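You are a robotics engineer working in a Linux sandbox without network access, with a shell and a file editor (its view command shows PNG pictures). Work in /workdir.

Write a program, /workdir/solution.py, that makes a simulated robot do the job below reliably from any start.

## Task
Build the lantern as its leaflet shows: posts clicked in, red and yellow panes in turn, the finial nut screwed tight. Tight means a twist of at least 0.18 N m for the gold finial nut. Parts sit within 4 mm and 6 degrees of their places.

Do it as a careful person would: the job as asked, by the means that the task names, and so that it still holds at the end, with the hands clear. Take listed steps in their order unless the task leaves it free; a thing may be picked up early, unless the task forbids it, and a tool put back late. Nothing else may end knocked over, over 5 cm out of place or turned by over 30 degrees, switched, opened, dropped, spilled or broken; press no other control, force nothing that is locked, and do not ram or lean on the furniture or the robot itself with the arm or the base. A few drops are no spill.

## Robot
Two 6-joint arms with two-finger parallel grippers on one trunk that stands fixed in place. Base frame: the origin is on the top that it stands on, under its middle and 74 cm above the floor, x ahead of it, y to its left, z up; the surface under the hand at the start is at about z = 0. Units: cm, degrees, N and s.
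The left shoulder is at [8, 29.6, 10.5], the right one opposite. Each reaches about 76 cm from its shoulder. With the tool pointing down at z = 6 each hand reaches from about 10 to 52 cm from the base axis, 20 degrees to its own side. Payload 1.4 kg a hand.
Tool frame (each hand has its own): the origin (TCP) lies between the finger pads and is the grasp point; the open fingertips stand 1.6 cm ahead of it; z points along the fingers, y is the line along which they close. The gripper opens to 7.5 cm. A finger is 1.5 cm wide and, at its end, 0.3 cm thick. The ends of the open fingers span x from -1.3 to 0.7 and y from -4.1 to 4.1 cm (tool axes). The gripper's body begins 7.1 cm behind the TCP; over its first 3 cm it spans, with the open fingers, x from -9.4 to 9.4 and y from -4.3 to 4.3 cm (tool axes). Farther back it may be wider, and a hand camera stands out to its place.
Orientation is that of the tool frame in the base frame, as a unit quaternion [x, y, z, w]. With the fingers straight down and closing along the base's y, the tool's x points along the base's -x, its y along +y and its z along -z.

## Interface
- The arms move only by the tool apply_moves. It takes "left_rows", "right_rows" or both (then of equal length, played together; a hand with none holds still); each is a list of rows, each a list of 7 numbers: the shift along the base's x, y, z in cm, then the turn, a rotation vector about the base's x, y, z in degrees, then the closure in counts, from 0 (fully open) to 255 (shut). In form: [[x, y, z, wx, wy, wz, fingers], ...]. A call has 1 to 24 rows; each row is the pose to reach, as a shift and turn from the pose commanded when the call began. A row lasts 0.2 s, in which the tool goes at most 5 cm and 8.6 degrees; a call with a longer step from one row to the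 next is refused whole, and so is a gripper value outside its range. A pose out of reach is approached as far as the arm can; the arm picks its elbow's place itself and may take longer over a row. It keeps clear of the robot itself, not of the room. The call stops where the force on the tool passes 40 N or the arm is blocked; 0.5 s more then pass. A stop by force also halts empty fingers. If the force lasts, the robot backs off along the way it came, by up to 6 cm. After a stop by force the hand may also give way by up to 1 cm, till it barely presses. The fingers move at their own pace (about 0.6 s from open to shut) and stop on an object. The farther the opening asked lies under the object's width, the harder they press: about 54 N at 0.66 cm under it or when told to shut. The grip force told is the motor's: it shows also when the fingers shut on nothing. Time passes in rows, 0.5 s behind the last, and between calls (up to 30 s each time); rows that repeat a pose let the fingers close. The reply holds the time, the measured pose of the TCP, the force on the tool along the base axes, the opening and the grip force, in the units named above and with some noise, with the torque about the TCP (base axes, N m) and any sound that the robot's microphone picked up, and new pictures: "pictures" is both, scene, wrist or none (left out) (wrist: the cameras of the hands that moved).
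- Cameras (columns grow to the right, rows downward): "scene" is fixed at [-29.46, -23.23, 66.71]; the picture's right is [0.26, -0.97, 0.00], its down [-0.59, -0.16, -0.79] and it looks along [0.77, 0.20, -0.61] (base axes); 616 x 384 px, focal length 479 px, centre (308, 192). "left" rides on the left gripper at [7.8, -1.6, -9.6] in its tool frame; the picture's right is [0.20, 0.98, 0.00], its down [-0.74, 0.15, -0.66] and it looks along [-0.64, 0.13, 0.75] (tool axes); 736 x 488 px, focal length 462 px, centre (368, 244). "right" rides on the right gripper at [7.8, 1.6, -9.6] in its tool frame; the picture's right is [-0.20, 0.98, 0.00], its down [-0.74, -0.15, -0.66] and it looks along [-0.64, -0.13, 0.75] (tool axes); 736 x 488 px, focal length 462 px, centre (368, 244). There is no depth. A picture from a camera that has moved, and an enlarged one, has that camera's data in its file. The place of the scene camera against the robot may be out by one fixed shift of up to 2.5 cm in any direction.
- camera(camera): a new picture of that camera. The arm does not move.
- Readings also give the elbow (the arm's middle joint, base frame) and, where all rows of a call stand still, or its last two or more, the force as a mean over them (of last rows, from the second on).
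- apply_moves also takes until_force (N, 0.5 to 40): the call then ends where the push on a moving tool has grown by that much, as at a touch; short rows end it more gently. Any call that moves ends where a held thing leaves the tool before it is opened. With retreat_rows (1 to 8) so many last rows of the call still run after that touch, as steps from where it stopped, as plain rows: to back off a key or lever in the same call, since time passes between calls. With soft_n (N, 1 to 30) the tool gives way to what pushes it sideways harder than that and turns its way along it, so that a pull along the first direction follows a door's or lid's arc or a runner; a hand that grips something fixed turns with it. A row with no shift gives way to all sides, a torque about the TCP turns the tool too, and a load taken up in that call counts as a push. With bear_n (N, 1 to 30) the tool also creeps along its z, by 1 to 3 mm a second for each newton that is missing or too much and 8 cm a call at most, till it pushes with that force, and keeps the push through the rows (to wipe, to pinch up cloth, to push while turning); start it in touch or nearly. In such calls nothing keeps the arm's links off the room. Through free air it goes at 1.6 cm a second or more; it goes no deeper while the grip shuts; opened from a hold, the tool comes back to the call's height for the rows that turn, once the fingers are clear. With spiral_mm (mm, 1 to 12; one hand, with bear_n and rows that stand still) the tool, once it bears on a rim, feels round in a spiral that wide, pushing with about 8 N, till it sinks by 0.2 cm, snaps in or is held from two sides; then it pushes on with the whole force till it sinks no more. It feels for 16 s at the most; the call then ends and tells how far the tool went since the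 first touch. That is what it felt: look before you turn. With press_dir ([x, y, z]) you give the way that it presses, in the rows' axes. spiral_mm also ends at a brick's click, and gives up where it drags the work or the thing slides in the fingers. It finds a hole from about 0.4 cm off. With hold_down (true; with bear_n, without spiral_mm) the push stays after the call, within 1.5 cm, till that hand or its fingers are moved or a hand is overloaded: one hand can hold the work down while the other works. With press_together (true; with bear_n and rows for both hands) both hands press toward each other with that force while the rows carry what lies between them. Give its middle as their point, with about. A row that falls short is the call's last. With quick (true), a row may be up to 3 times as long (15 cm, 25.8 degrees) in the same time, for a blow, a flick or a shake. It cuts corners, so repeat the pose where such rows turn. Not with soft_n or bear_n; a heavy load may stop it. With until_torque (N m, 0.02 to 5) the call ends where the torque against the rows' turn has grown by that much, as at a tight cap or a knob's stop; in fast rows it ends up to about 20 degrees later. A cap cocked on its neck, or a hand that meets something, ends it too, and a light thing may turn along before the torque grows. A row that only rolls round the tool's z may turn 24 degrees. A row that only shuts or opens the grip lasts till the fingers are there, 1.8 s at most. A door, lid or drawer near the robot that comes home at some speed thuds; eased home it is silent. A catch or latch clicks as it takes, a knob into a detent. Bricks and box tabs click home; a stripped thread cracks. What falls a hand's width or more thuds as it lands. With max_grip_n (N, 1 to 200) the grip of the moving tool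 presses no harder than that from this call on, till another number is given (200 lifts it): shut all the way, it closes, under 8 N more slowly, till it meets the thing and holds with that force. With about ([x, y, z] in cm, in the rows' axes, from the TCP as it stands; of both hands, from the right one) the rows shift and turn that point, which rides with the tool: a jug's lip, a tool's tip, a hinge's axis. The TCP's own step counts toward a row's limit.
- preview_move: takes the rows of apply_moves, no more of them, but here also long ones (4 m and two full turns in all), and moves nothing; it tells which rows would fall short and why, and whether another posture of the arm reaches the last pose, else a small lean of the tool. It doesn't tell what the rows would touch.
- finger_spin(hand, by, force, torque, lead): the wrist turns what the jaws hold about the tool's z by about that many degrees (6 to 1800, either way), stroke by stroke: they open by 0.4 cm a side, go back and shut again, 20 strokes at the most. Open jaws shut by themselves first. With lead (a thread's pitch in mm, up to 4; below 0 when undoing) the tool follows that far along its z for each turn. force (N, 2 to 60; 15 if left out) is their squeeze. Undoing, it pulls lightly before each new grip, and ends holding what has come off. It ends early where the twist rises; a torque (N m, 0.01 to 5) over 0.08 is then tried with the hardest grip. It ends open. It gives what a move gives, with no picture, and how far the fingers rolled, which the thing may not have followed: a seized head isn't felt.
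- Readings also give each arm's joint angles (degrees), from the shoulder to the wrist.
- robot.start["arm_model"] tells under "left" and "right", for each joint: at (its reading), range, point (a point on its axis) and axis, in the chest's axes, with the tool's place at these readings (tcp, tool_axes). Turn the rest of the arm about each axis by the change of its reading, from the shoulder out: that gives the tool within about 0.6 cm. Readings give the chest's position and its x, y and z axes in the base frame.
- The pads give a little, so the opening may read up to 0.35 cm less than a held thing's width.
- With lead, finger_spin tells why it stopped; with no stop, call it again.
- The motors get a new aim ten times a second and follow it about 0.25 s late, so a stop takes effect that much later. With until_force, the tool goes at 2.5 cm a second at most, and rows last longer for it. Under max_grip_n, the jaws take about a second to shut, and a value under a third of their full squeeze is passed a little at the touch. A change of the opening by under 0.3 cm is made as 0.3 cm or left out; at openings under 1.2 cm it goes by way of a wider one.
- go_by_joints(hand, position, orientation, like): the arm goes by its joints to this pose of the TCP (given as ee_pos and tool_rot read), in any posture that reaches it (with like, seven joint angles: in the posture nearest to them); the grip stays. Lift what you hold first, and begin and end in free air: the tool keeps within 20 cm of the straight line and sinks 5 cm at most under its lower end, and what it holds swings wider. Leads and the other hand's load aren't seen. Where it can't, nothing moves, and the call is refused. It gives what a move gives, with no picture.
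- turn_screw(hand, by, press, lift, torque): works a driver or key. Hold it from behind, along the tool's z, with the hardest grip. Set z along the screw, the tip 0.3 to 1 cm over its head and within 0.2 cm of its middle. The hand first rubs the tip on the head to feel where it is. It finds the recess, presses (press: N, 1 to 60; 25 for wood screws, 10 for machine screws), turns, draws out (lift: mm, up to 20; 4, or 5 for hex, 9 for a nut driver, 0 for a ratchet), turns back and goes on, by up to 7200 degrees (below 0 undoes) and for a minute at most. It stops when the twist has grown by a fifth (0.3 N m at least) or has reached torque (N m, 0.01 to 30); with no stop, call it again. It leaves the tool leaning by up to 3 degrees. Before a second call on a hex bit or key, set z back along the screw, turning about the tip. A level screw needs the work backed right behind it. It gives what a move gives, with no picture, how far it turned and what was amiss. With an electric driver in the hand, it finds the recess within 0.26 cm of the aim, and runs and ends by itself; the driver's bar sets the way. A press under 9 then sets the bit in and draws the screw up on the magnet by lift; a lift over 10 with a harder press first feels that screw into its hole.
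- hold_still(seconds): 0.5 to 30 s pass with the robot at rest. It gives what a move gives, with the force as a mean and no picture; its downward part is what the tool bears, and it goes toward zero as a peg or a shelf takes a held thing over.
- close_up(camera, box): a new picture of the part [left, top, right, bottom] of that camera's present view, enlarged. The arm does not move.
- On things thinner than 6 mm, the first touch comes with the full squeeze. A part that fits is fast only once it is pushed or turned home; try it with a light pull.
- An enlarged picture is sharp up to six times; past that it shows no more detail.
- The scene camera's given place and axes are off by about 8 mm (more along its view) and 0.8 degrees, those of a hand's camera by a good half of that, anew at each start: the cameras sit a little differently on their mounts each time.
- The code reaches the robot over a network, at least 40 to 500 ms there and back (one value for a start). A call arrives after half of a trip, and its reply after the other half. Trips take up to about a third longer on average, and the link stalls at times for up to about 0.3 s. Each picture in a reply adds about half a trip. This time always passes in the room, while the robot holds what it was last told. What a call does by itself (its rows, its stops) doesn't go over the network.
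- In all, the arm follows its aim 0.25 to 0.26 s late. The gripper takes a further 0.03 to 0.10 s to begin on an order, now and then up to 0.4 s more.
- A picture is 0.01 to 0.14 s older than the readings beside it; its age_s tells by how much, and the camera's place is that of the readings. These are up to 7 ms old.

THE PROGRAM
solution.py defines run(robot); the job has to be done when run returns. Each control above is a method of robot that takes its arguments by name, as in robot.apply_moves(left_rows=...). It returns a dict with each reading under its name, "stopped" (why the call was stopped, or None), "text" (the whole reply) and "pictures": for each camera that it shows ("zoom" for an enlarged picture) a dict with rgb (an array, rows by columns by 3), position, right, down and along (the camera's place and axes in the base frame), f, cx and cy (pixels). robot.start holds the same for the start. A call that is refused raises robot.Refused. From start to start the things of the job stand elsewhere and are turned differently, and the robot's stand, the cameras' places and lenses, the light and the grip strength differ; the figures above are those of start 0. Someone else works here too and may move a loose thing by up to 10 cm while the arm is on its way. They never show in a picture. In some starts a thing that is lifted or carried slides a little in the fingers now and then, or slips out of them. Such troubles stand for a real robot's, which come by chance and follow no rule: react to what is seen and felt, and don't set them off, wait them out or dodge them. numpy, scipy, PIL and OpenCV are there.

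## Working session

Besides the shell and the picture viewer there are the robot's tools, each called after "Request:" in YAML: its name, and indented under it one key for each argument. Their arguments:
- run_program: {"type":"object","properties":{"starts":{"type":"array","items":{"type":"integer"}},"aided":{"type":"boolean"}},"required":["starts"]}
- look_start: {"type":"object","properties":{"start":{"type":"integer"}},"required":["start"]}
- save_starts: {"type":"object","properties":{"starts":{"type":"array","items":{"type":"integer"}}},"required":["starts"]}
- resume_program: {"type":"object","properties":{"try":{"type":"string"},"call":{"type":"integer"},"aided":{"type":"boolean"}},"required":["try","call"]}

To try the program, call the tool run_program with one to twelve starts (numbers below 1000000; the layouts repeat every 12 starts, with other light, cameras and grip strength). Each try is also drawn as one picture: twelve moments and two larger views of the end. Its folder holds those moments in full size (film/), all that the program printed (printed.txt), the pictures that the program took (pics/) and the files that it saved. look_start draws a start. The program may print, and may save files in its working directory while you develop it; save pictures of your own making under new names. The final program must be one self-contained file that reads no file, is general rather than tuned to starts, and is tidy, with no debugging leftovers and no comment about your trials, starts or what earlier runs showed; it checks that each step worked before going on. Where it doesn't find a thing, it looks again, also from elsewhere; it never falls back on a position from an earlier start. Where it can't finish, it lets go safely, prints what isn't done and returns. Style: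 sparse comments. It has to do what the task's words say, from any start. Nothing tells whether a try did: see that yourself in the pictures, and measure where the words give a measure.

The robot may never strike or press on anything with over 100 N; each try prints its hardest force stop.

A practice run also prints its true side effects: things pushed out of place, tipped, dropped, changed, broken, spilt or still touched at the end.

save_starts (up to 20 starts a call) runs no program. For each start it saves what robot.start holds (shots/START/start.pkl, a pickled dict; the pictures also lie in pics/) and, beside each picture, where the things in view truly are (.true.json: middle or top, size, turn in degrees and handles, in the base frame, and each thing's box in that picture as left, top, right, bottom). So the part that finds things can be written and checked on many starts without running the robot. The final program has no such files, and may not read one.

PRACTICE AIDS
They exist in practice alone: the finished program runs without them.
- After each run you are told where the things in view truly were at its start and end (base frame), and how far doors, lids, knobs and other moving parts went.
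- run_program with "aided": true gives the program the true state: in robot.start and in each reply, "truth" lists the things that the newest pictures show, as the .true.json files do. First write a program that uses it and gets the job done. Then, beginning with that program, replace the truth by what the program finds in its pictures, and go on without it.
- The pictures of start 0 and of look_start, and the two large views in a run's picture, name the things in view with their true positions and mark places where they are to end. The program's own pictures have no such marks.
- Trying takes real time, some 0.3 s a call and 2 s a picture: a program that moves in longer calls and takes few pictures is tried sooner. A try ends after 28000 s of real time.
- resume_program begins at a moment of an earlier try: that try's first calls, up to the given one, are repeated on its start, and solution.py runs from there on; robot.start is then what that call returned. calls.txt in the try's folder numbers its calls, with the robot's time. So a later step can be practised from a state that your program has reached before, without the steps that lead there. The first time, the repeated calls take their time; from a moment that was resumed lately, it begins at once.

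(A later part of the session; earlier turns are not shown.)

Request:
run_program:
  starts: [204,205,206,207,208,209,210,211,212,213,214,215]

```text
start 204: the program ran to its end; ended at 1810 s after 848 calls; force stops 0; side effects: none; picture: runs/035_start204/film.png
truly, at the start (base frame, cm): lantern base middle [36.1, -14.3, 7.2], turned 63.0 degrees; red lantern pane middle [54.3, -3.2, 5.1], turned 3.0 degrees; yellow lantern pane middle [62.9, -2.8, 5.1], turned 3.0 degrees; red lantern pane middle [62.5, 4.7, 5.1], turned 3.0 degrees; yellow lantern pane middle [53.9, 4.2, 5.1], turned 3.0 degrees; red lantern pane middle [53.6, 11.7, 5.1], turned 3.0 degrees; yellow lantern pane middle [62.2, 12.2, 5.1], turned 3.0 degrees; ring light middle [19.6, 14.4, 2.2], turned -33.0 degrees; lantern roof middle [35.4, 17.9, 1.9], turned 0.0 degrees; lantern post middle [10.4, -12.5, 5.3], turned 1.0 degrees; lantern post middle [17.4, -12.4, 5.3], turned 1.0 degrees; lantern post middle [10.3, -5.5, 5.3], turned 1.0 degrees; lantern post middle [17.3, -5.4, 5.3], turned 1.0 degrees; lantern post middle [10.2, 1.5, 5.3], turned 1.0 degrees; lantern post middle [17.2, 1.6, 5.3], turned 1.0 degrees; gold finial nut middle [33.0, 5.2, 1.3], turned -111.0 degrees
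truly, at the end (base frame, cm): lantern base middle [35.3, -14.3, 7.2], turned 61.0 degrees; yellow lantern pane middle [30.0, -17.5, 5.7], turned -59.0 degrees; red lantern pane middle [29.9, -11.4, 5.7], turned -119.0 degrees; lantern roof middle [35.4, -14.3, 11.6], turned -59.0 degrees; lantern post middle [28.1, -14.5, 5.9], turned 1.0 degrees; lantern post middle [31.9, -20.6, 5.9], turned -29.0 degrees; lantern post middle [31.6, -8.2, 5.9], turned -8.0 degrees; gold finial nut middle [35.3, -14.3, 15.3], turned 144.0 degrees; lantern leaflet middle [36.0, 37.1, 13.3], turned 0.0 degrees; post holder middle [13.8, -5.5, 1.0], turned 1.0 degrees
Setback: the roof does not sit right [578]
Setback: no clear way for the right arm [601]
The lantern is built. [848]
cpu 169 calls 848 [848]

start 205: the program did not end by itself; ended at 114 s after 56 calls; force stops 0; side effects: lamp light is still touched; picture: runs/035_start205/film.png
truly, at the start (base frame, cm): lantern base middle [19.8, -12.8, 7.2], turned 66.0 degrees; red lantern pane middle [28.9, -31.3, 5.1], turned -103.0 degrees; yellow lantern pane middle [26.9, -39.6, 5.1], turned -103.0 degrees; red lantern pane middle [34.2, -41.4, 5.1], turned -103.0 degrees; yellow lantern pane middle [36.2, -33.0, 5.1], turned -103.0 degrees; red lantern pane middle [43.5, -34.7, 5.1], turned -103.0 degrees; yellow lantern pane middle [41.5, -43.1, 5.1], turned -103.0 degrees; ring light middle [44.8, 6.5, 2.2], turned -24.0 degrees; lantern roof middle [47.3, -14.6, 1.9], turned -97.0 degrees; lantern post middle [18.2, 20.0, 5.3], turned -82.0 degrees; lantern post middle [19.2, 13.1, 5.3], turned -82.0 degrees; lantern post middle [26.1, 14.0, 5.3], turned -82.0 degrees; lantern post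 middle [33.0, 15.0, 5.3], turned -82.0 degrees; gold finial nut middle [14.4, 3.2, 1.3], turned 147.0 degrees; short gold divider middle [41.0, 29.9, 1.8], turned 0.0 degrees; short gold divider middle [41.0, 33.4, 1.8], turned 0.0 degrees
truly, at the end (base frame, cm): lantern base middle [19.8, -12.8, 7.2], turned 66.0 degrees; red lantern pane middle [28.9, -31.3, 5.1], turned -103.0 degrees; yellow lantern pane middle [26.9, -39.6, 5.1], turned -103.0 degrees; red lantern pane middle [34.2, -41.4, 5.1], turned -103.0 degrees; yellow lantern pane middle [36.2, -33.0, 5.1], turned -103.0 degrees; red lantern pane middle [43.5, -34.7, 5.1], turned -103.0 degrees; yellow lantern pane middle [41.5, -43.1, 5.1], turned -103.0 degrees; ring light middle [31.9, -4.8, 17.8], turned 96.0 degrees; lantern roof middle [47.3, -14.6, 1.9], turned -97.0 degrees; lantern post middle [25.1, 21.0, 5.3], turned -82.0 degrees; lantern post middle [32.1, 21.9, 5.3], turned -82.0 degrees; lantern post middle [33.0, 15.0, 5.3], turned -82.0 degrees; gold finial nut middle [14.4, 3.2, 1.3], turned 147.0 degrees; post holder middle [25.6, 17.5, 1.0], turned -82.0 degrees; pane holder middle [35.2, -37.2, 1.0], turned -103.0 degrees; fork carton middle [26.0, 29.4, 2.8], turned -90.0 degrees

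start 206: the program ran to its end; ended at 1441 s after 541 calls; force stops 0; side effects: none; picture: runs/035_start206/film.png
truly, at the start (base frame, cm): lantern base middle [20.2, -7.9, 7.2], turned -54.0 degrees; red lantern pane middle [25.9, -26.9, 5.1], turned -97.0 degrees; yellow lantern pane middle [24.8, -35.5, 5.1], turned -97.0 degrees; red lantern pane middle [32.3, -36.4, 5.1], turned -97.0 degrees; yellow lantern pane middle [33.3, -27.8, 5.1], turned -97.0 degrees; red lantern pane middle [40.8, -28.7, 5.1], turned -97.0 degrees; yellow lantern pane middle [39.7, -37.3, 5.1], turned -97.0 degrees; ring light middle [19.0, 13.1, 2.2], turned 45.0 degrees; lantern roof middle [42.7, -7.0, 1.9], turned -86.0 degrees; lantern post middle [29.5, 26.8, 5.3], turned -100.0 degrees; lantern post middle [28.3, 19.9, 5.3], turned -100.0 degrees; lantern post middle [36.4, 25.6, 5.3], turned -100.0 degrees; lantern post middle [35.2, 18.7, 5.3], turned -100.0 degrees; lantern post middle [43.3, 24.4, 5.3], turned -100.0 degrees; lantern post middle [42.1, 17.5, 5.3], turned -100.0 degrees; gold finial nut middle [4.4, 12.1, 1.3], turned -74.0 degrees
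truly, at the end (base frame, cm): lantern base middle [19.3, 6.8, 7.2], turned -9.0 degrees; red lantern pane middle [25.9, -26.9, 5.1], turned -97.0 degrees; yellow lantern pane middle [24.8, -35.5, 5.1], turned -97.0 degrees; red lantern pane middle [32.3, -36.4, 5.1], turned -97.0 degrees; yellow lantern pane middle [33.3, -27.8, 5.1], turned -97.0 degrees; red lantern pane middle [40.8, -28.7, 5.1], turned -97.0 degrees; yellow lantern pane middle [39.7, -37.3, 5.1], turned -97.0 degrees; ring light middle [19.3, 6.7, 4.8], turned -60.0 degrees; lantern roof middle [42.7, -7.0, 1.9], turned -86.0 degrees; lantern post middle [30.6, 29.2, 5.3], turned -103.0 degrees; lantern post middle [21.0, 30.3, 0.7], turned -73.0 degrees; lantern post middle [37.4, 27.5, 5.3], turned -103.0 degrees; lantern post middle [38.9, 23.9, 2.7], turned -43.0 degrees; lantern post middle [26.4, 5.7, 5.9], turned -153.0 degrees; lantern post middle [43.6, 19.9, 5.5], turned -102.0 degrees; gold finial nut middle [4.4, 12.1, 1.3], turned -74.0 degrees
Setback: the ring slipped out of the fingers [103]
Setback: the left arm was stopped on its way [150]
Setback: the post rack is not seen where it was [177]
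Setback: the post rack is not seen where it was [237]
Setback: the post rack is not seen where it was [285]
Setback: the post rack is not seen where it was [310]
Setback: the post rack is not seen where it was [358]
Setback: the post rack is not seen where it was [382]
Setback: the post rack is not seen where it was [430]
Setback: the post rack is not seen where it was [454]
Giving up: too many setbacks [541]
Not done: post, post, post, post, post, red, red, red, yellow, yellow, yellow, roof, nut [541]
cpu 190 calls 541 [541]

start 207: the simulator could not run this start; take another

start 208: the program ran to its end; ended at 1623 s after 707 calls; force stops 0; side effects: none; picture: runs/035_start208/film.png
truly, at the start (base frame, cm): lantern base middle [23.4, -10.6, 7.2], turned 94.0 degrees; red lantern pane middle [29.9, -33.0, 5.1], turned -89.0 degrees; yellow lantern pane middle [30.0, -41.6, 5.1], turned -89.0 degrees; red lantern pane middle [37.5, -41.5, 5.1], turned -89.0 degrees; yellow lantern pane middle [37.4, -32.9, 5.1], turned -89.0 degrees; red lantern pane middle [44.9, -32.8, 5.1], turned -89.0 degrees; yellow lantern pane middle [45.0, -41.4, 5.1], turned -89.0 degrees; ring light middle [49.8, 14.5, 2.2], turned -154.0 degrees; lantern roof middle [47.8, -15.4, 1.9], turned -100.0 degrees; lantern post middle [26.4, 20.6, 5.3], turned -91.0 degrees; lantern post middle [26.3, 13.6, 5.3], turned -91.0 degrees; lantern post middle [33.4, 20.4, 5.3], turned -91.0 degrees; lantern post middle [33.3, 13.4, 5.3], turned -91.0 degrees; lantern post middle [40.4, 20.3, 5.3], turned -91.0 degrees; lantern post middle [40.3, 13.3, 5.3], turned -91.0 degrees; gold finial nut middle [44.3, 2.8, 1.3], turned 176.0 degrees
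truly, at the end (base frame, cm): lantern base middle [22.9, -10.9, 7.2], turned 94.0 degrees; yellow lantern pane middle [19.4, -5.7, 5.7], turned 34.0 degrees; red lantern pane middle [16.7, -11.3, 5.7], turned 94.0 degrees; red lantern pane middle [25.5, -5.5, 5.7], turned -26.0 degrees; lantern roof middle [22.8, -10.7, 11.6], turned -86.0 degrees; lantern post middle [16.4, -7.7, 5.9], turned -124.0 degrees; lantern post middle [22.4, -3.7, 5.9], turned -109.0 degrees; lantern post middle [16.9, -14.9, 5.9], turned -178.0 degrees; gold finial nut middle [22.9, -10.9, 15.3], turned -66.0 degrees; fork carton middle [31.0, 29.4, 2.8], turned -90.0 degrees; short gold divider middle [31.0, 33.4, 1.8], turned 0.0 degrees; long gold divider middle [38.5, 36.9, 1.8], turned 0.0 degrees; pane holder middle [37.5, -37.2, 1.0], turned -89.0 degrees; divider holder middle [38.5, 32.7, 0.7], turned -90.0 degrees; post holder middle [33.4, 16.9, 1.0], turned -91.0 degrees; short gold divider middle [46.0, 29.9, 1.8], turned 0.0 degrees
The lantern is built. [707]
cpu 154 calls 707 [707]

start 209: the program ran to its end; ended at 1544 s after 778 calls; force stops 0; side effects: none; picture: runs/035_start209/film.png
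truly, at the start (base frame, cm): lantern base middle [27.8, -14.5, 7.2], turned -59.0 degrees; red lantern pane middle [29.5, -32.2, 5.1], turned -96.0 degrees; yellow lantern pane middle [28.6, -40.7, 5.1], turned -96.0 degrees; red lantern pane middle [36.1, -41.5, 5.1], turned -96.0 degrees; yellow lantern pane middle [37.0, -32.9, 5.1], turned -96.0 degrees; red lantern pane middle [44.4, -33.7, 5.1], turned -96.0 degrees; yellow lantern pane middle [43.6, -42.3, 5.1], turned -96.0 degrees; ring light middle [44.5, 0.5, 2.2], turned 145.0 degrees; lantern roof middle [50.3, -14.6, 1.9], turned -95.0 degrees; lantern post middle [31.9, 20.8, 5.3], turned -94.0 degrees; lantern post middle [31.4, 13.9, 5.3], turned -94.0 degrees; lantern post middle [38.8, 20.3, 5.3], turned -94.0 degrees; lantern post middle [38.3, 13.4, 5.3], turned -94.0 degrees; lantern post middle [45.8, 19.8, 5.3], turned -94.0 degrees; lantern post middle [45.3, 12.9, 5.3], turned -94.0 degrees; gold finial nut middle [51.6, 6.2, 1.3], turned 145.0 degrees
truly, at the end (base frame, cm): lantern base middle [27.2, -14.8, 7.2], turned -60.0 degrees; lantern roof middle [27.3, -14.8, 11.6], turned -120.0 degrees; gold finial nut middle [27.2, -14.8, 15.3], turned -25.0 degrees; fork carton middle [31.0, 29.4, 2.8], turned -90.0 degrees; short gold divider middle [31.0, 33.4, 1.8], turned 0.0 degrees; pane holder middle [36.5, -37.2, 1.0], turned -96.0 degrees; long gold divider middle [38.5, 36.9, 1.8], turned 0.0 degrees; divider holder middle [38.5, 32.7, 0.7], turned -90.0 degrees; short gold divider middle [46.0, 29.9, 1.8], turned 0.0 degrees; post holder middle [38.6, 16.9, 1.0], turned -94.0 degrees; short gold divider middle [46.0, 33.4, 1.8], turned 0.0 degrees; long red box middle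 [31.5, 58.4, 1.7], turned -90.0 degrees
The lantern is built. [778]
cpu 162 calls 778 [778]

start 210: the program ran to its end; ended at 1474 s after 834 calls; force stops 0; side effects: none; picture: runs/035_start210/film.png
truly, at the start (base frame, cm): lantern base middle [23.6, -12.6, 7.2], turned 23.0 degrees; red lantern pane middle [25.8, -32.8, 5.1], turned -89.0 degrees; yellow lantern pane middle [26.0, -41.4, 5.1], turned -89.0 degrees; red lantern pane middle [33.5, -41.2, 5.1], turned -89.0 degrees; yellow lantern pane middle [33.3, -32.6, 5.1], turned -89.0 degrees; red lantern pane middle [40.8, -32.4, 5.1], turned -89.0 degrees; yellow lantern pane middle [41.0, -41.0, 5.1], turned -89.0 degrees; ring light middle [51.6, -31.9, 2.2], turned -72.0 degrees; lantern roof middle [46.9, -13.1, 1.9], turned -94.0 degrees; lantern post middle [17.0, 21.3, 5.3], turned -99.0 degrees; lantern post middle [15.9, 14.4, 5.3], turned -99.0 degrees; lantern post middle [23.9, 20.3, 5.3], turned -99.0 degrees; lantern post middle [22.9, 13.3, 5.3], turned -99.0 degrees; lantern post middle [30.9, 19.2, 5.3], turned -99.0 degrees; lantern post middle [29.8, 12.3, 5.3], turned -99.0 degrees; gold finial nut middle [54.1, 9.7, 1.3], turned -113.0 degrees
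truly, at the end (base frame, cm): lantern base middle [25.6, -9.8, 7.2], turned 30.0 degrees; yellow lantern pane middle [22.4, -4.4, 5.7], turned 30.0 degrees; red lantern pane middle [19.4, -9.8, 5.7], turned 90.0 degrees; red lantern pane middle [28.7, -4.4, 5.7], turned -30.0 degrees; lantern roof middle [25.5, -9.9, 11.6], turned -92.0 degrees; lantern post middle [19.3, -13.4, 5.9], turned -168.0 degrees; lantern post middle [25.6, -2.6, 5.9], turned -101.0 degrees; lantern post middle [19.3, -6.2, 5.9], turned -149.0 degrees; gold finial nut middle [25.6, -9.8, 15.3], turned 157.0 degrees; fork carton middle [26.3, 29.6, 2.8], turned -88.0 degrees; short gold divider middle [26.1, 33.7, 1.8], turned 2.0 degrees; long gold divider middle [33.5, 37.4, 1.8], turned 2.0 degrees; divider holder middle [33.7, 33.2, 0.7], turned -88.0 degrees; pane holder middle [33.4, -36.9, 1.0], turned -89.0 degrees; short gold divider middle [41.3, 30.7, 1.8], turned 2.0 degrees; short gold divider middle [41.1, 34.1, 1.8], turned 2.0 degrees
Setback: the base is not seen where it was [471]
The lantern is built. [834]
cpu 161 calls 834 [834]

start 211: the program ran to its end; ended at 1630 s after 782 calls; force stops 0; side effects: none; picture: runs/035_start211/film.png
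truly, at the start (base frame, cm): lantern base middle [32.0, -11.0, 7.2], turned -90.0 degrees; red lantern pane middle [36.1, -26.1, 5.1], turned -102.0 degrees; yellow lantern pane middle [34.3, -34.5, 5.1], turned -102.0 degrees; red lantern pane middle [41.7, -36.1, 5.1], turned -102.0 degrees; yellow lantern pane middle [43.5, -27.7, 5.1], turned -102.0 degrees; red lantern pane middle [50.8, -29.3, 5.1], turned -102.0 degrees; yellow lantern pane middle [49.0, -37.7, 5.1], turned -102.0 degrees; ring light middle [16.7, -4.5, 2.2], turned 152.0 degrees; lantern roof middle [50.7, -10.6, 1.9], turned -90.0 degrees; lantern post middle [29.2, 22.1, 5.3], turned -108.0 degrees; lantern post middle [27.0, 15.5, 5.3], turned -108.0 degrees; lantern post middle [35.8, 19.9, 5.3], turned -108.0 degrees; lantern post middle [33.6, 13.3, 5.3], turned -108.0 degrees; lantern post middle [42.5, 17.7, 5.3], turned -108.0 degrees; lantern post middle [40.2, 11.1, 5.3], turned -108.0 degrees; gold finial nut middle [54.6, 17.9, 1.3], turned -147.0 degrees
truly, at the end (base frame, cm): lantern base middle [31.8, -11.3, 7.2], turned -90.0 degrees; lantern roof middle [31.8, -11.3, 11.6], turned -90.0 degrees; gold finial nut middle [31.8, -11.3, 15.3], turned -150.0 degrees; fork carton middle [31.0, 34.4, 2.8], turned -90.0 degrees; short gold divider middle [31.0, 38.4, 1.8], turned 0.0 degrees; divider holder middle [38.5, 37.7, 0.7], turned -90.0 degrees; long gold divider middle [38.5, 41.9, 1.8], turned 0.0 degrees; post holder middle [34.7, 16.6, 1.0], turned -109.0 degrees; pane holder middle [42.6, -31.9, 1.0], turned -102.0 degrees; short gold divider middle [46.0, 34.9, 1.8], turned 0.0 degrees; short gold divider middle [46.0, 38.4, 1.8], turned 0.0 degrees
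The lantern is built. [782]
cpu 157 calls 782 [782]

start 212: the program ran to its end; ended at 1782 s after 752 calls; force stops 0; side effects: none; picture: runs/035_start212/film.png
truly, at the start (base frame, cm): lantern base middle [16.1, -10.5, 7.2], turned 90.0 degrees; red lantern pane middle [21.6, -29.4, 5.1], turned -82.0 degrees; yellow lantern pane middle [22.8, -37.9, 5.1], turned -82.0 degrees; red lantern pane middle [30.2, -36.9, 5.1], turned -82.0 degrees; yellow lantern pane middle [29.0, -28.4, 5.1], turned -82.0 degrees; red lantern pane middle [36.5, -27.3, 5.1], turned -82.0 degrees; yellow lantern pane middle [37.6, -35.9, 5.1], turned -82.0 degrees; ring light middle [9.9, 3.2, 2.2], turned -1.0 degrees; lantern roof middle [40.5, -5.7, 1.9], turned 174.0 degrees; lantern post middle [26.1, 22.0, 5.3], turned -78.0 degrees; lantern post middle [27.6, 15.1, 5.3], turned -78.0 degrees; lantern post middle [34.4, 16.6, 5.3], turned -78.0 degrees; lantern post middle [39.8, 24.9, 5.3], turned -78.0 degrees; lantern post middle [41.3, 18.1, 5.3], turned -78.0 degrees; gold finial nut middle [49.0, 12.4, 1.3], turned -16.0 degrees; short gold divider middle [36.0, 34.9, 1.8], turned 0.0 degrees
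truly, at the end (base frame, cm): lantern base middle [16.4, -10.0, 7.2], turned 89.0 degrees; red lantern pane middle [10.2, -9.9, 5.7], turned 89.0 degrees; red lantern pane middle [19.6, -4.6, 5.7], turned 149.0 degrees; yellow lantern pane middle [13.3, -4.6, 5.7], turned 29.0 degrees; lantern roof middle [16.4, -10.0, 11.6], turned -149.0 degrees; lantern post middle [10.2, -6.3, 5.9], turned -137.0 degrees; lantern post middle [16.5, -2.8, 5.9], turned -82.0 degrees; lantern post middle [10.1, -13.5, 5.9], turned 178.0 degrees; lantern post middle [22.7, -6.4, 5.9], turned -130.0 degrees; gold finial nut middle [16.4, -10.0, 15.3], turned -47.0 degrees; fork carton middle [21.0, 34.4, 2.8], turned -90.0 degrees; pane holder middle [29.6, -32.6, 1.0], turned -82.0 degrees; short gold divider middle [36.0, 34.9, 1.8], turned 0.0 degrees; divider holder middle [28.5, 37.7, 0.7], turned -90.0 degrees; long gold divider middle [28.5, 41.9, 1.8], turned 0.0 degrees; short gold divider middle [36.0, 38.4, 1.8], turned 0.0 degrees
The lantern is built. [752]
cpu 204 calls 752 [752]

start 213: the simulator could not run this start; take another

start 214: the program ran to its end; ended at 1739 s after 969 calls; force stops 0; side effects: none; picture: runs/035_start214/film.png
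truly, at the start (base frame, cm): lantern base middle [22.9, -9.8, 7.2], turned 79.0 degrees; red lantern pane middle [36.2, -27.3, 5.1], turned -96.0 degrees; yellow lantern pane middle [35.3, -35.9, 5.1], turned -96.0 degrees; red lantern pane middle [42.8, -36.7, 5.1], turned -96.0 degrees; yellow lantern pane middle [43.7, -28.1, 5.1], turned -96.0 degrees; red lantern pane middle [51.1, -28.9, 5.1], turned -96.0 degrees; yellow lantern pane middle [50.2, -37.4, 5.1], turned -96.0 degrees; ring light middle [57.2, 16.0, 2.2], turned 59.0 degrees; lantern roof middle [51.4, -9.0, 1.9], turned -85.0 degrees; lantern post middle [23.6, 24.0, 5.3], turned -115.0 degrees; lantern post middle [20.6, 17.6, 5.3], turned -115.0 degrees; lantern post middle [29.9, 21.0, 5.3], turned -115.0 degrees; lantern post middle [27.0, 14.7, 5.3], turned -115.0 degrees; lantern post middle [36.3, 18.1, 5.3], turned -115.0 degrees; lantern post middle [33.4, 11.7, 5.3], turned -115.0 degrees; gold finial nut middle [36.0, -7.7, 1.3], turned 101.0 degrees
truly, at the end (base frame, cm): lantern base middle [22.3, -9.3, 7.2], turned 154.0 degrees; lantern roof middle [22.4, -9.4, 11.6], turned 36.0 degrees; gold finial nut middle [22.3, -9.3, 15.3], turned 164.0 degrees; fork carton middle [31.0, 34.4, 2.8], turned -90.0 degrees; post holder middle [28.5, 17.9, 1.0], turned -115.0 degrees; divider holder middle [38.5, 37.7, 0.7], turned -90.0 degrees; long gold divider middle [38.5, 41.9, 1.8], turned 0.0 degrees; pane holder middle [43.2, -32.4, 1.0], turned -96.0 degrees; short gold divider middle [46.0, 34.9, 1.8], turned 0.0 degrees; short gold divider middle [46.0, 38.4, 1.8], turned 0.0 degrees
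Setback: the red does not sit right [428]
Setback: the base is not seen where it was [804]
The lantern is built. [969]
cpu 200 calls 969 [969]

start 215: the program did not end by itself; ended at 104 s after 47 calls; force stops 0; side effects: none; picture: runs/035_start215/film.png
truly, at the start (base frame, cm): lantern base middle [36.0, -7.0, 7.2], turned -14.0 degrees; red lantern pane middle [52.5, -5.3, 5.1], turned -3.0 degrees; yellow lantern pane middle [61.1, -5.8, 5.1], turned -3.0 degrees; red lantern pane middle [61.5, 1.7, 5.1], turned -3.0 degrees; yellow lantern pane middle [52.9, 2.2, 5.1], turned -3.0 degrees; red lantern pane middle [53.4, 9.7, 5.1], turned -3.0 degrees; yellow lantern pane middle [61.9, 9.2, 5.1], turned -3.0 degrees; ring light middle [3.1, 14.7, 2.2], turned 36.0 degrees; lantern roof middle [34.2, 16.7, 1.9], turned -1.0 degrees; lantern post middle [13.0, 0.5, 5.3], turned 4.0 degrees; lantern post middle [20.0, 0.9, 5.3], turned 4.0 degrees; lantern post middle [12.5, 7.5, 5.3], turned 4.0 degrees; lantern post middle [19.5, 7.9, 5.3], turned 4.0 degrees; lantern post middle [12.0, 14.5, 5.3], turned 4.0 degrees; lantern post middle [19.0, 14.9, 5.3], turned 4.0 degrees; gold finial nut middle [16.2, -10.0, 1.3], turned 152.0 degrees
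truly, at the end (base frame, cm): lantern base middle [36.0, -7.0, 7.2], turned -14.0 degrees; red lantern pane middle [52.5, -5.3, 5.1], turned -3.0 degrees; yellow lantern pane middle [61.1, -5.8, 5.1], turned -3.0 degrees; red lantern pane middle [61.5, 1.7, 5.1], turned -3.0 degrees; yellow lantern pane middle [52.9, 2.2, 5.1], turned -3.0 degrees; red lantern pane middle [53.4, 9.7, 5.1], turned -3.0 degrees; yellow lantern pane middle [61.9, 9.2, 5.1], turned -3.0 degrees; ring light middle [3.1, 14.7, 2.2], turned 36.0 degrees; lantern roof middle [34.2, 16.7, 1.9], turned -1.0 degrees; lantern post middle [13.0, 0.5, 5.3], turned 4.0 degrees; lantern post middle [20.0, 0.9, 5.3], turned 4.0 degrees; lantern post middle [12.5, 7.5, 5.3], turned 4.0 degrees; lantern post middle [19.5, 7.9, 5.3], turned 4.0 degrees; lantern post middle [12.0, 14.5, 5.3], turned 4.0 degrees; lantern post middle [19.0, 14.9, 5.3], turned 4.0 degrees; gold finial nut middle [16.2, -10.0, 1.3], turned 152.0 degrees
```

```bash
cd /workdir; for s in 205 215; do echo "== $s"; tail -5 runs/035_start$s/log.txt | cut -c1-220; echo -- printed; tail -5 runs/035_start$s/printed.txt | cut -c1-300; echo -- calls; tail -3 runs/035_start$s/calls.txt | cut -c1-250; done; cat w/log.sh
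```

```text
== 205
RING  [ 20.5 -12.3   2.6] 9.2 left lean 30.0 30.0
  [48] glance ring: 1.00:123 all 1.00:123 palm(2.4,0.2) ring(0.2,0.0)
  [50] fix ring: 1.00:106 all 1.00:106 palm(2.2,0.1) ring(0.1,0.0)
  [52] fix ring: 0.99:114 all 0.99:114 palm(1.5,0.0) ring(0.7,0.0)
  [54] closed left lag [0.4 0.  0.6] F [-0.5  1.6  0.1] tq [ 0.01 -0.03  0.  ] w 3.98 []
-- printed
-- calls
54 106.2 s apply_moves
55 107.9 s apply_moves
56 113.4 s apply_moves
== 215
  scan post rack 0.36 [15.  8.] [0.91]
  scan roof 0.68 [33. 17.] [0.92]
  scan ring 0.52 [ 2.  14.5] [0.75]
  scan nut 0.87 [ 16. -10.] [0.85 0.84 0.84]
CHECKPOINT 47 t=104
-- printed
-- calls
45 100.3 s apply_moves
46 100.4 s camera
47 103.7 s apply_moves
#!/bin/bash
# short view of a run's log
f=$1/log.txt; [ -f $f ] || f=$1/printed.txt
grep -v "scan\|sighting\|sweep\|^  CUT.*was asked" $f | sed "s/ None//g; s/\[\"stopped in row.*//; s/\['stopped in row.*/STOP/; s/ \[\]$//" | cut -c1-${2:-170}
```

```bash
cd /workdir; grep -n "" runs/035_start206/log.txt | sed -n 18,95p | cut -c1-260
```

```text
18:  sighting right 0.82 358
19:calib 0.81 [ 0.68 -0.32]
20:  scan pane rack 0.3 [ 33.  -32.5] [0.95]
21:  scan post rack 0.36 [36. 22.] [0.92]
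22:  scan roof 0.58 [43. -7.] [0.88]
23:  scan ring 0.78 [19.5 13. ] [0.87]
24:  scan nut 0.7 [ 5.  12.5] [0.77 0.77 0.33]
25:CHECKPOINT 77 t=210
26:RING  [19.9  1.2  2.6] 6.0 left lean 25.0 25.0
27:  [80] glance ring: 0.98:127 all 0.98:127 palm(4.4,0.4) ring(0.2,0.0)
28:  [82] fix ring: 1.00:116 all 1.00:116 palm(4.8,0.1) ring(0.3,0.0)
29:  [85] fix ring: 0.99:130 all 0.99:130 palm(0.2,0.2) ring(0.1,0.0)
30:  [88] closed left lag [-0.4 -0.2  1.1] F [-0.8  0.7  0.1] tq [ 0.01 -0.02 -0.02] w 4.02 []
31:  watch 392 14.3 [[ 38. -21.  27.]] [  23.  -13.  101.   62.   42. -110.]
32:  [94] fix base: 0.88:341/0.84:108 all 0.87:449 | 0.98:217/0.65:29 all 0.94:247 palm(2.5,0.6) palm(4.7,0.3) ring(0.6,0.6) base(0.2,0.1)
33:  [99] fix base: 0.88:360/0.86:109 all 0.88:470 | 0.97:215/0.79:31 all 0.95:246 palm(0.6,0.1) palm(0.4,0.1) ring(0.1,0.1) base(0.2,0.1)
34:  miss [0.11 0.37] None None
35:  [101] lower 10.9 at [ 0.07 -0.09 10.99] left lag [0.  1.8 1.9] F [ 1.  -0.2  1.2] tq [ 0.03 -0.02  0.02] w 4.0 []
36:  CUT left 102 q [ -45.   -4.  119.   55.  -25. -107.] tcp [20.08  1.29 11.72] cam [19.86 -2.27 24.28] elbow [6.21, 29.8, 36.81] F [ 1.  -0.9  0.7] ["left joints allow a turn about the tool's z of: [240.0, -10.0]", 'stopped in row 14 (left hand): the held t
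37:  [102] lower -0.1 at [ 0.   -0.17  4.62] left lag [0. 0. 0.] F [ 1.  -0.9  0.7] tq [ 0.    0.01 -0.02] w 2.22 ['stopped in row 14 (left hand): the held thing left the tool; the commanded pose is now the measured one']
38:  CUT left 103 q [ -45.   -4.  102.   74.  -22. -107.] tcp [20.27  2.04 18.54] cam [19.93 -2.13 30.91] elbow [6.01, 30.01, 36.8] F [-2.8  3.  -9.1] ["left joints allow a turn about the tool's z of: [240.0, -10.0]"]
39:Setback: the ring slipped out of the fingers
40:  sweep 1207 [0.13 0.29 0.5 ]
41:  review base 0.02 [0.5 2. ] []
42:  review pane rack 0.94 [0.2 0.1] [0.9 0.9 1.  0.9 1.  1. ]
43:  review post rack 0.36 [0.2 0.1] [0.3 0.6 0.4 0.4 0.6 0. ]
44:  review roof 0.54 [0.4 0.1] []
45:  review nut 0.79 [0.2 0.7] []
46:  scan post rack 0.15 [36.5 22. ] [0.37 0.34]
47:  scan post rack 0.14 [35.5 19. ] [0.15 0.13]
48:  scan post rack 0.12 [32.5 19.5] [0.18 0.18]
49:  scan post rack 0.11 [33.5 15. ] [0.1 0.1]
50:  scan post rack 0.09 [35. 11.] [0.16 0.15]
51:  scan base 0.47 [33.5  9.5] [0.11 0.1  0.1 ]
52:  scan base 0.45 [36.5  9.5] [0.06 0.05 0.05]
53:  scan base 0.38 [35.5 12.5] [0.06 0.05 0.05]
54:  scan base 0.38 [38.   6.5] [0.07 0.07 0.06]
55:  scan base 0.35 [34.5  6.5] [0.08 0.07 0.07]
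56:  scan roof 0.21 [42.5 -8.5] [0.54]
57:  scan roof 0.07 [ 42. -39.] [0.03]
58:  scan roof 0.06 [45.5 -8. ] [0.15]
59:  scan ring 0.68 [29.5 27.5] [0.18]
60:  scan ring 0.54 [ 49.5 -57. ] [0.03]
61:  scan ring 0.53 [ 11.5 -57. ] [0.]
62:  scan ring 0.49 [  5.5 -44.5] [0.07]
63:  scan ring 0.47 [ 47.  -51.5] [0.05]
64:  sweep 1118 [0.1  0.35 1.  ]
65:  scan post rack 0.13 [39. 16.] [0.18 0.17]
66:  scan post rack 0.1 [37.5 23.5] [0.27 0.24]
67:  scan post rack 0.09 [38.5 19.5] [0.17 0.15]
68:  scan post rack 0.09 [30.5 10.5] [0.05 0.04]
69:  scan post rack 0.08 [33. 21.] [0.1  0.09]
70:  scan base 0.35 [33.5  5.5] [0.06 0.05 0.04]
71:  scan base 0.34 [33.   8.5] [0.26 0.25 0.25]
72:  scan base 0.31 [36.5  6. ] [0.07 0.06 0.05]
73:  scan base 0.29 [30.5  6. ] [0.03 0.03 0.02]
74:  scan base 0.29 [35.5  3. ] [0.04 0.04 0.03]
75:  scan roof 0.32 [43.5 -7. ] [0.68]
76:  scan ring 0.46 [ 56.  -49.5] [0.09]
77:  scan ring 0.44 [26.5  0. ] [0.09]
78:  scan ring 0.44 [52.5 13. ] [0.08]
79:  scan ring 0.43 [37.5 27. ] [0.09]
80:  scan ring 0.43 [30.  34.5] [0.07]
81:  CUT left 150 q [-42. -14.  98.  73. -16. -57.] tcp [19.98  6.58 23.16] cam [11.4   7.67 32.95] elbow [2.91, 32.8, 36.19] F [ 1.3 -0.6 -0.3] ["left joints allow a turn about the tool's z of: [190.0, -60.0]", 'stopped in row 7 (left hand): the held thing le
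82:Setback: the left arm was stopped on its way
83:  sweep 1128 [0.09 0.24 1.  ]
84:  review pane rack 0.92 [0.1 0. ] [0.9 0.9 1.  0.9 0.9]
85:  review nut 0.68 [0.3 1.6] []
86:  review roof 0.88 [0.5 0.3] []
87:  scan post rack 0.11 [37.5 24.5] [nan nan]
88:  scan post rack 0.08 [24.5 15. ] [0.05 0.04]
89:  scan post rack 0.08 [42.  27.5] [0.6  0.59]
90:  scan post rack 0.08 [24.  11.5] [0.1  0.09]
91:  scan post rack 0.07 [27.5 15.5] [0.06 0.05]
92:  scan base 0.67 [19.5  7. ] [0.86 0.86 0.85]
93:  scan ring 0.52 [ 46.5 -57. ] [0.03]
94:  scan ring 0.37 [ 49.5 -57. ] [0.03]
95:  scan ring 0.36 [ 41. -48.] [0.07]
```

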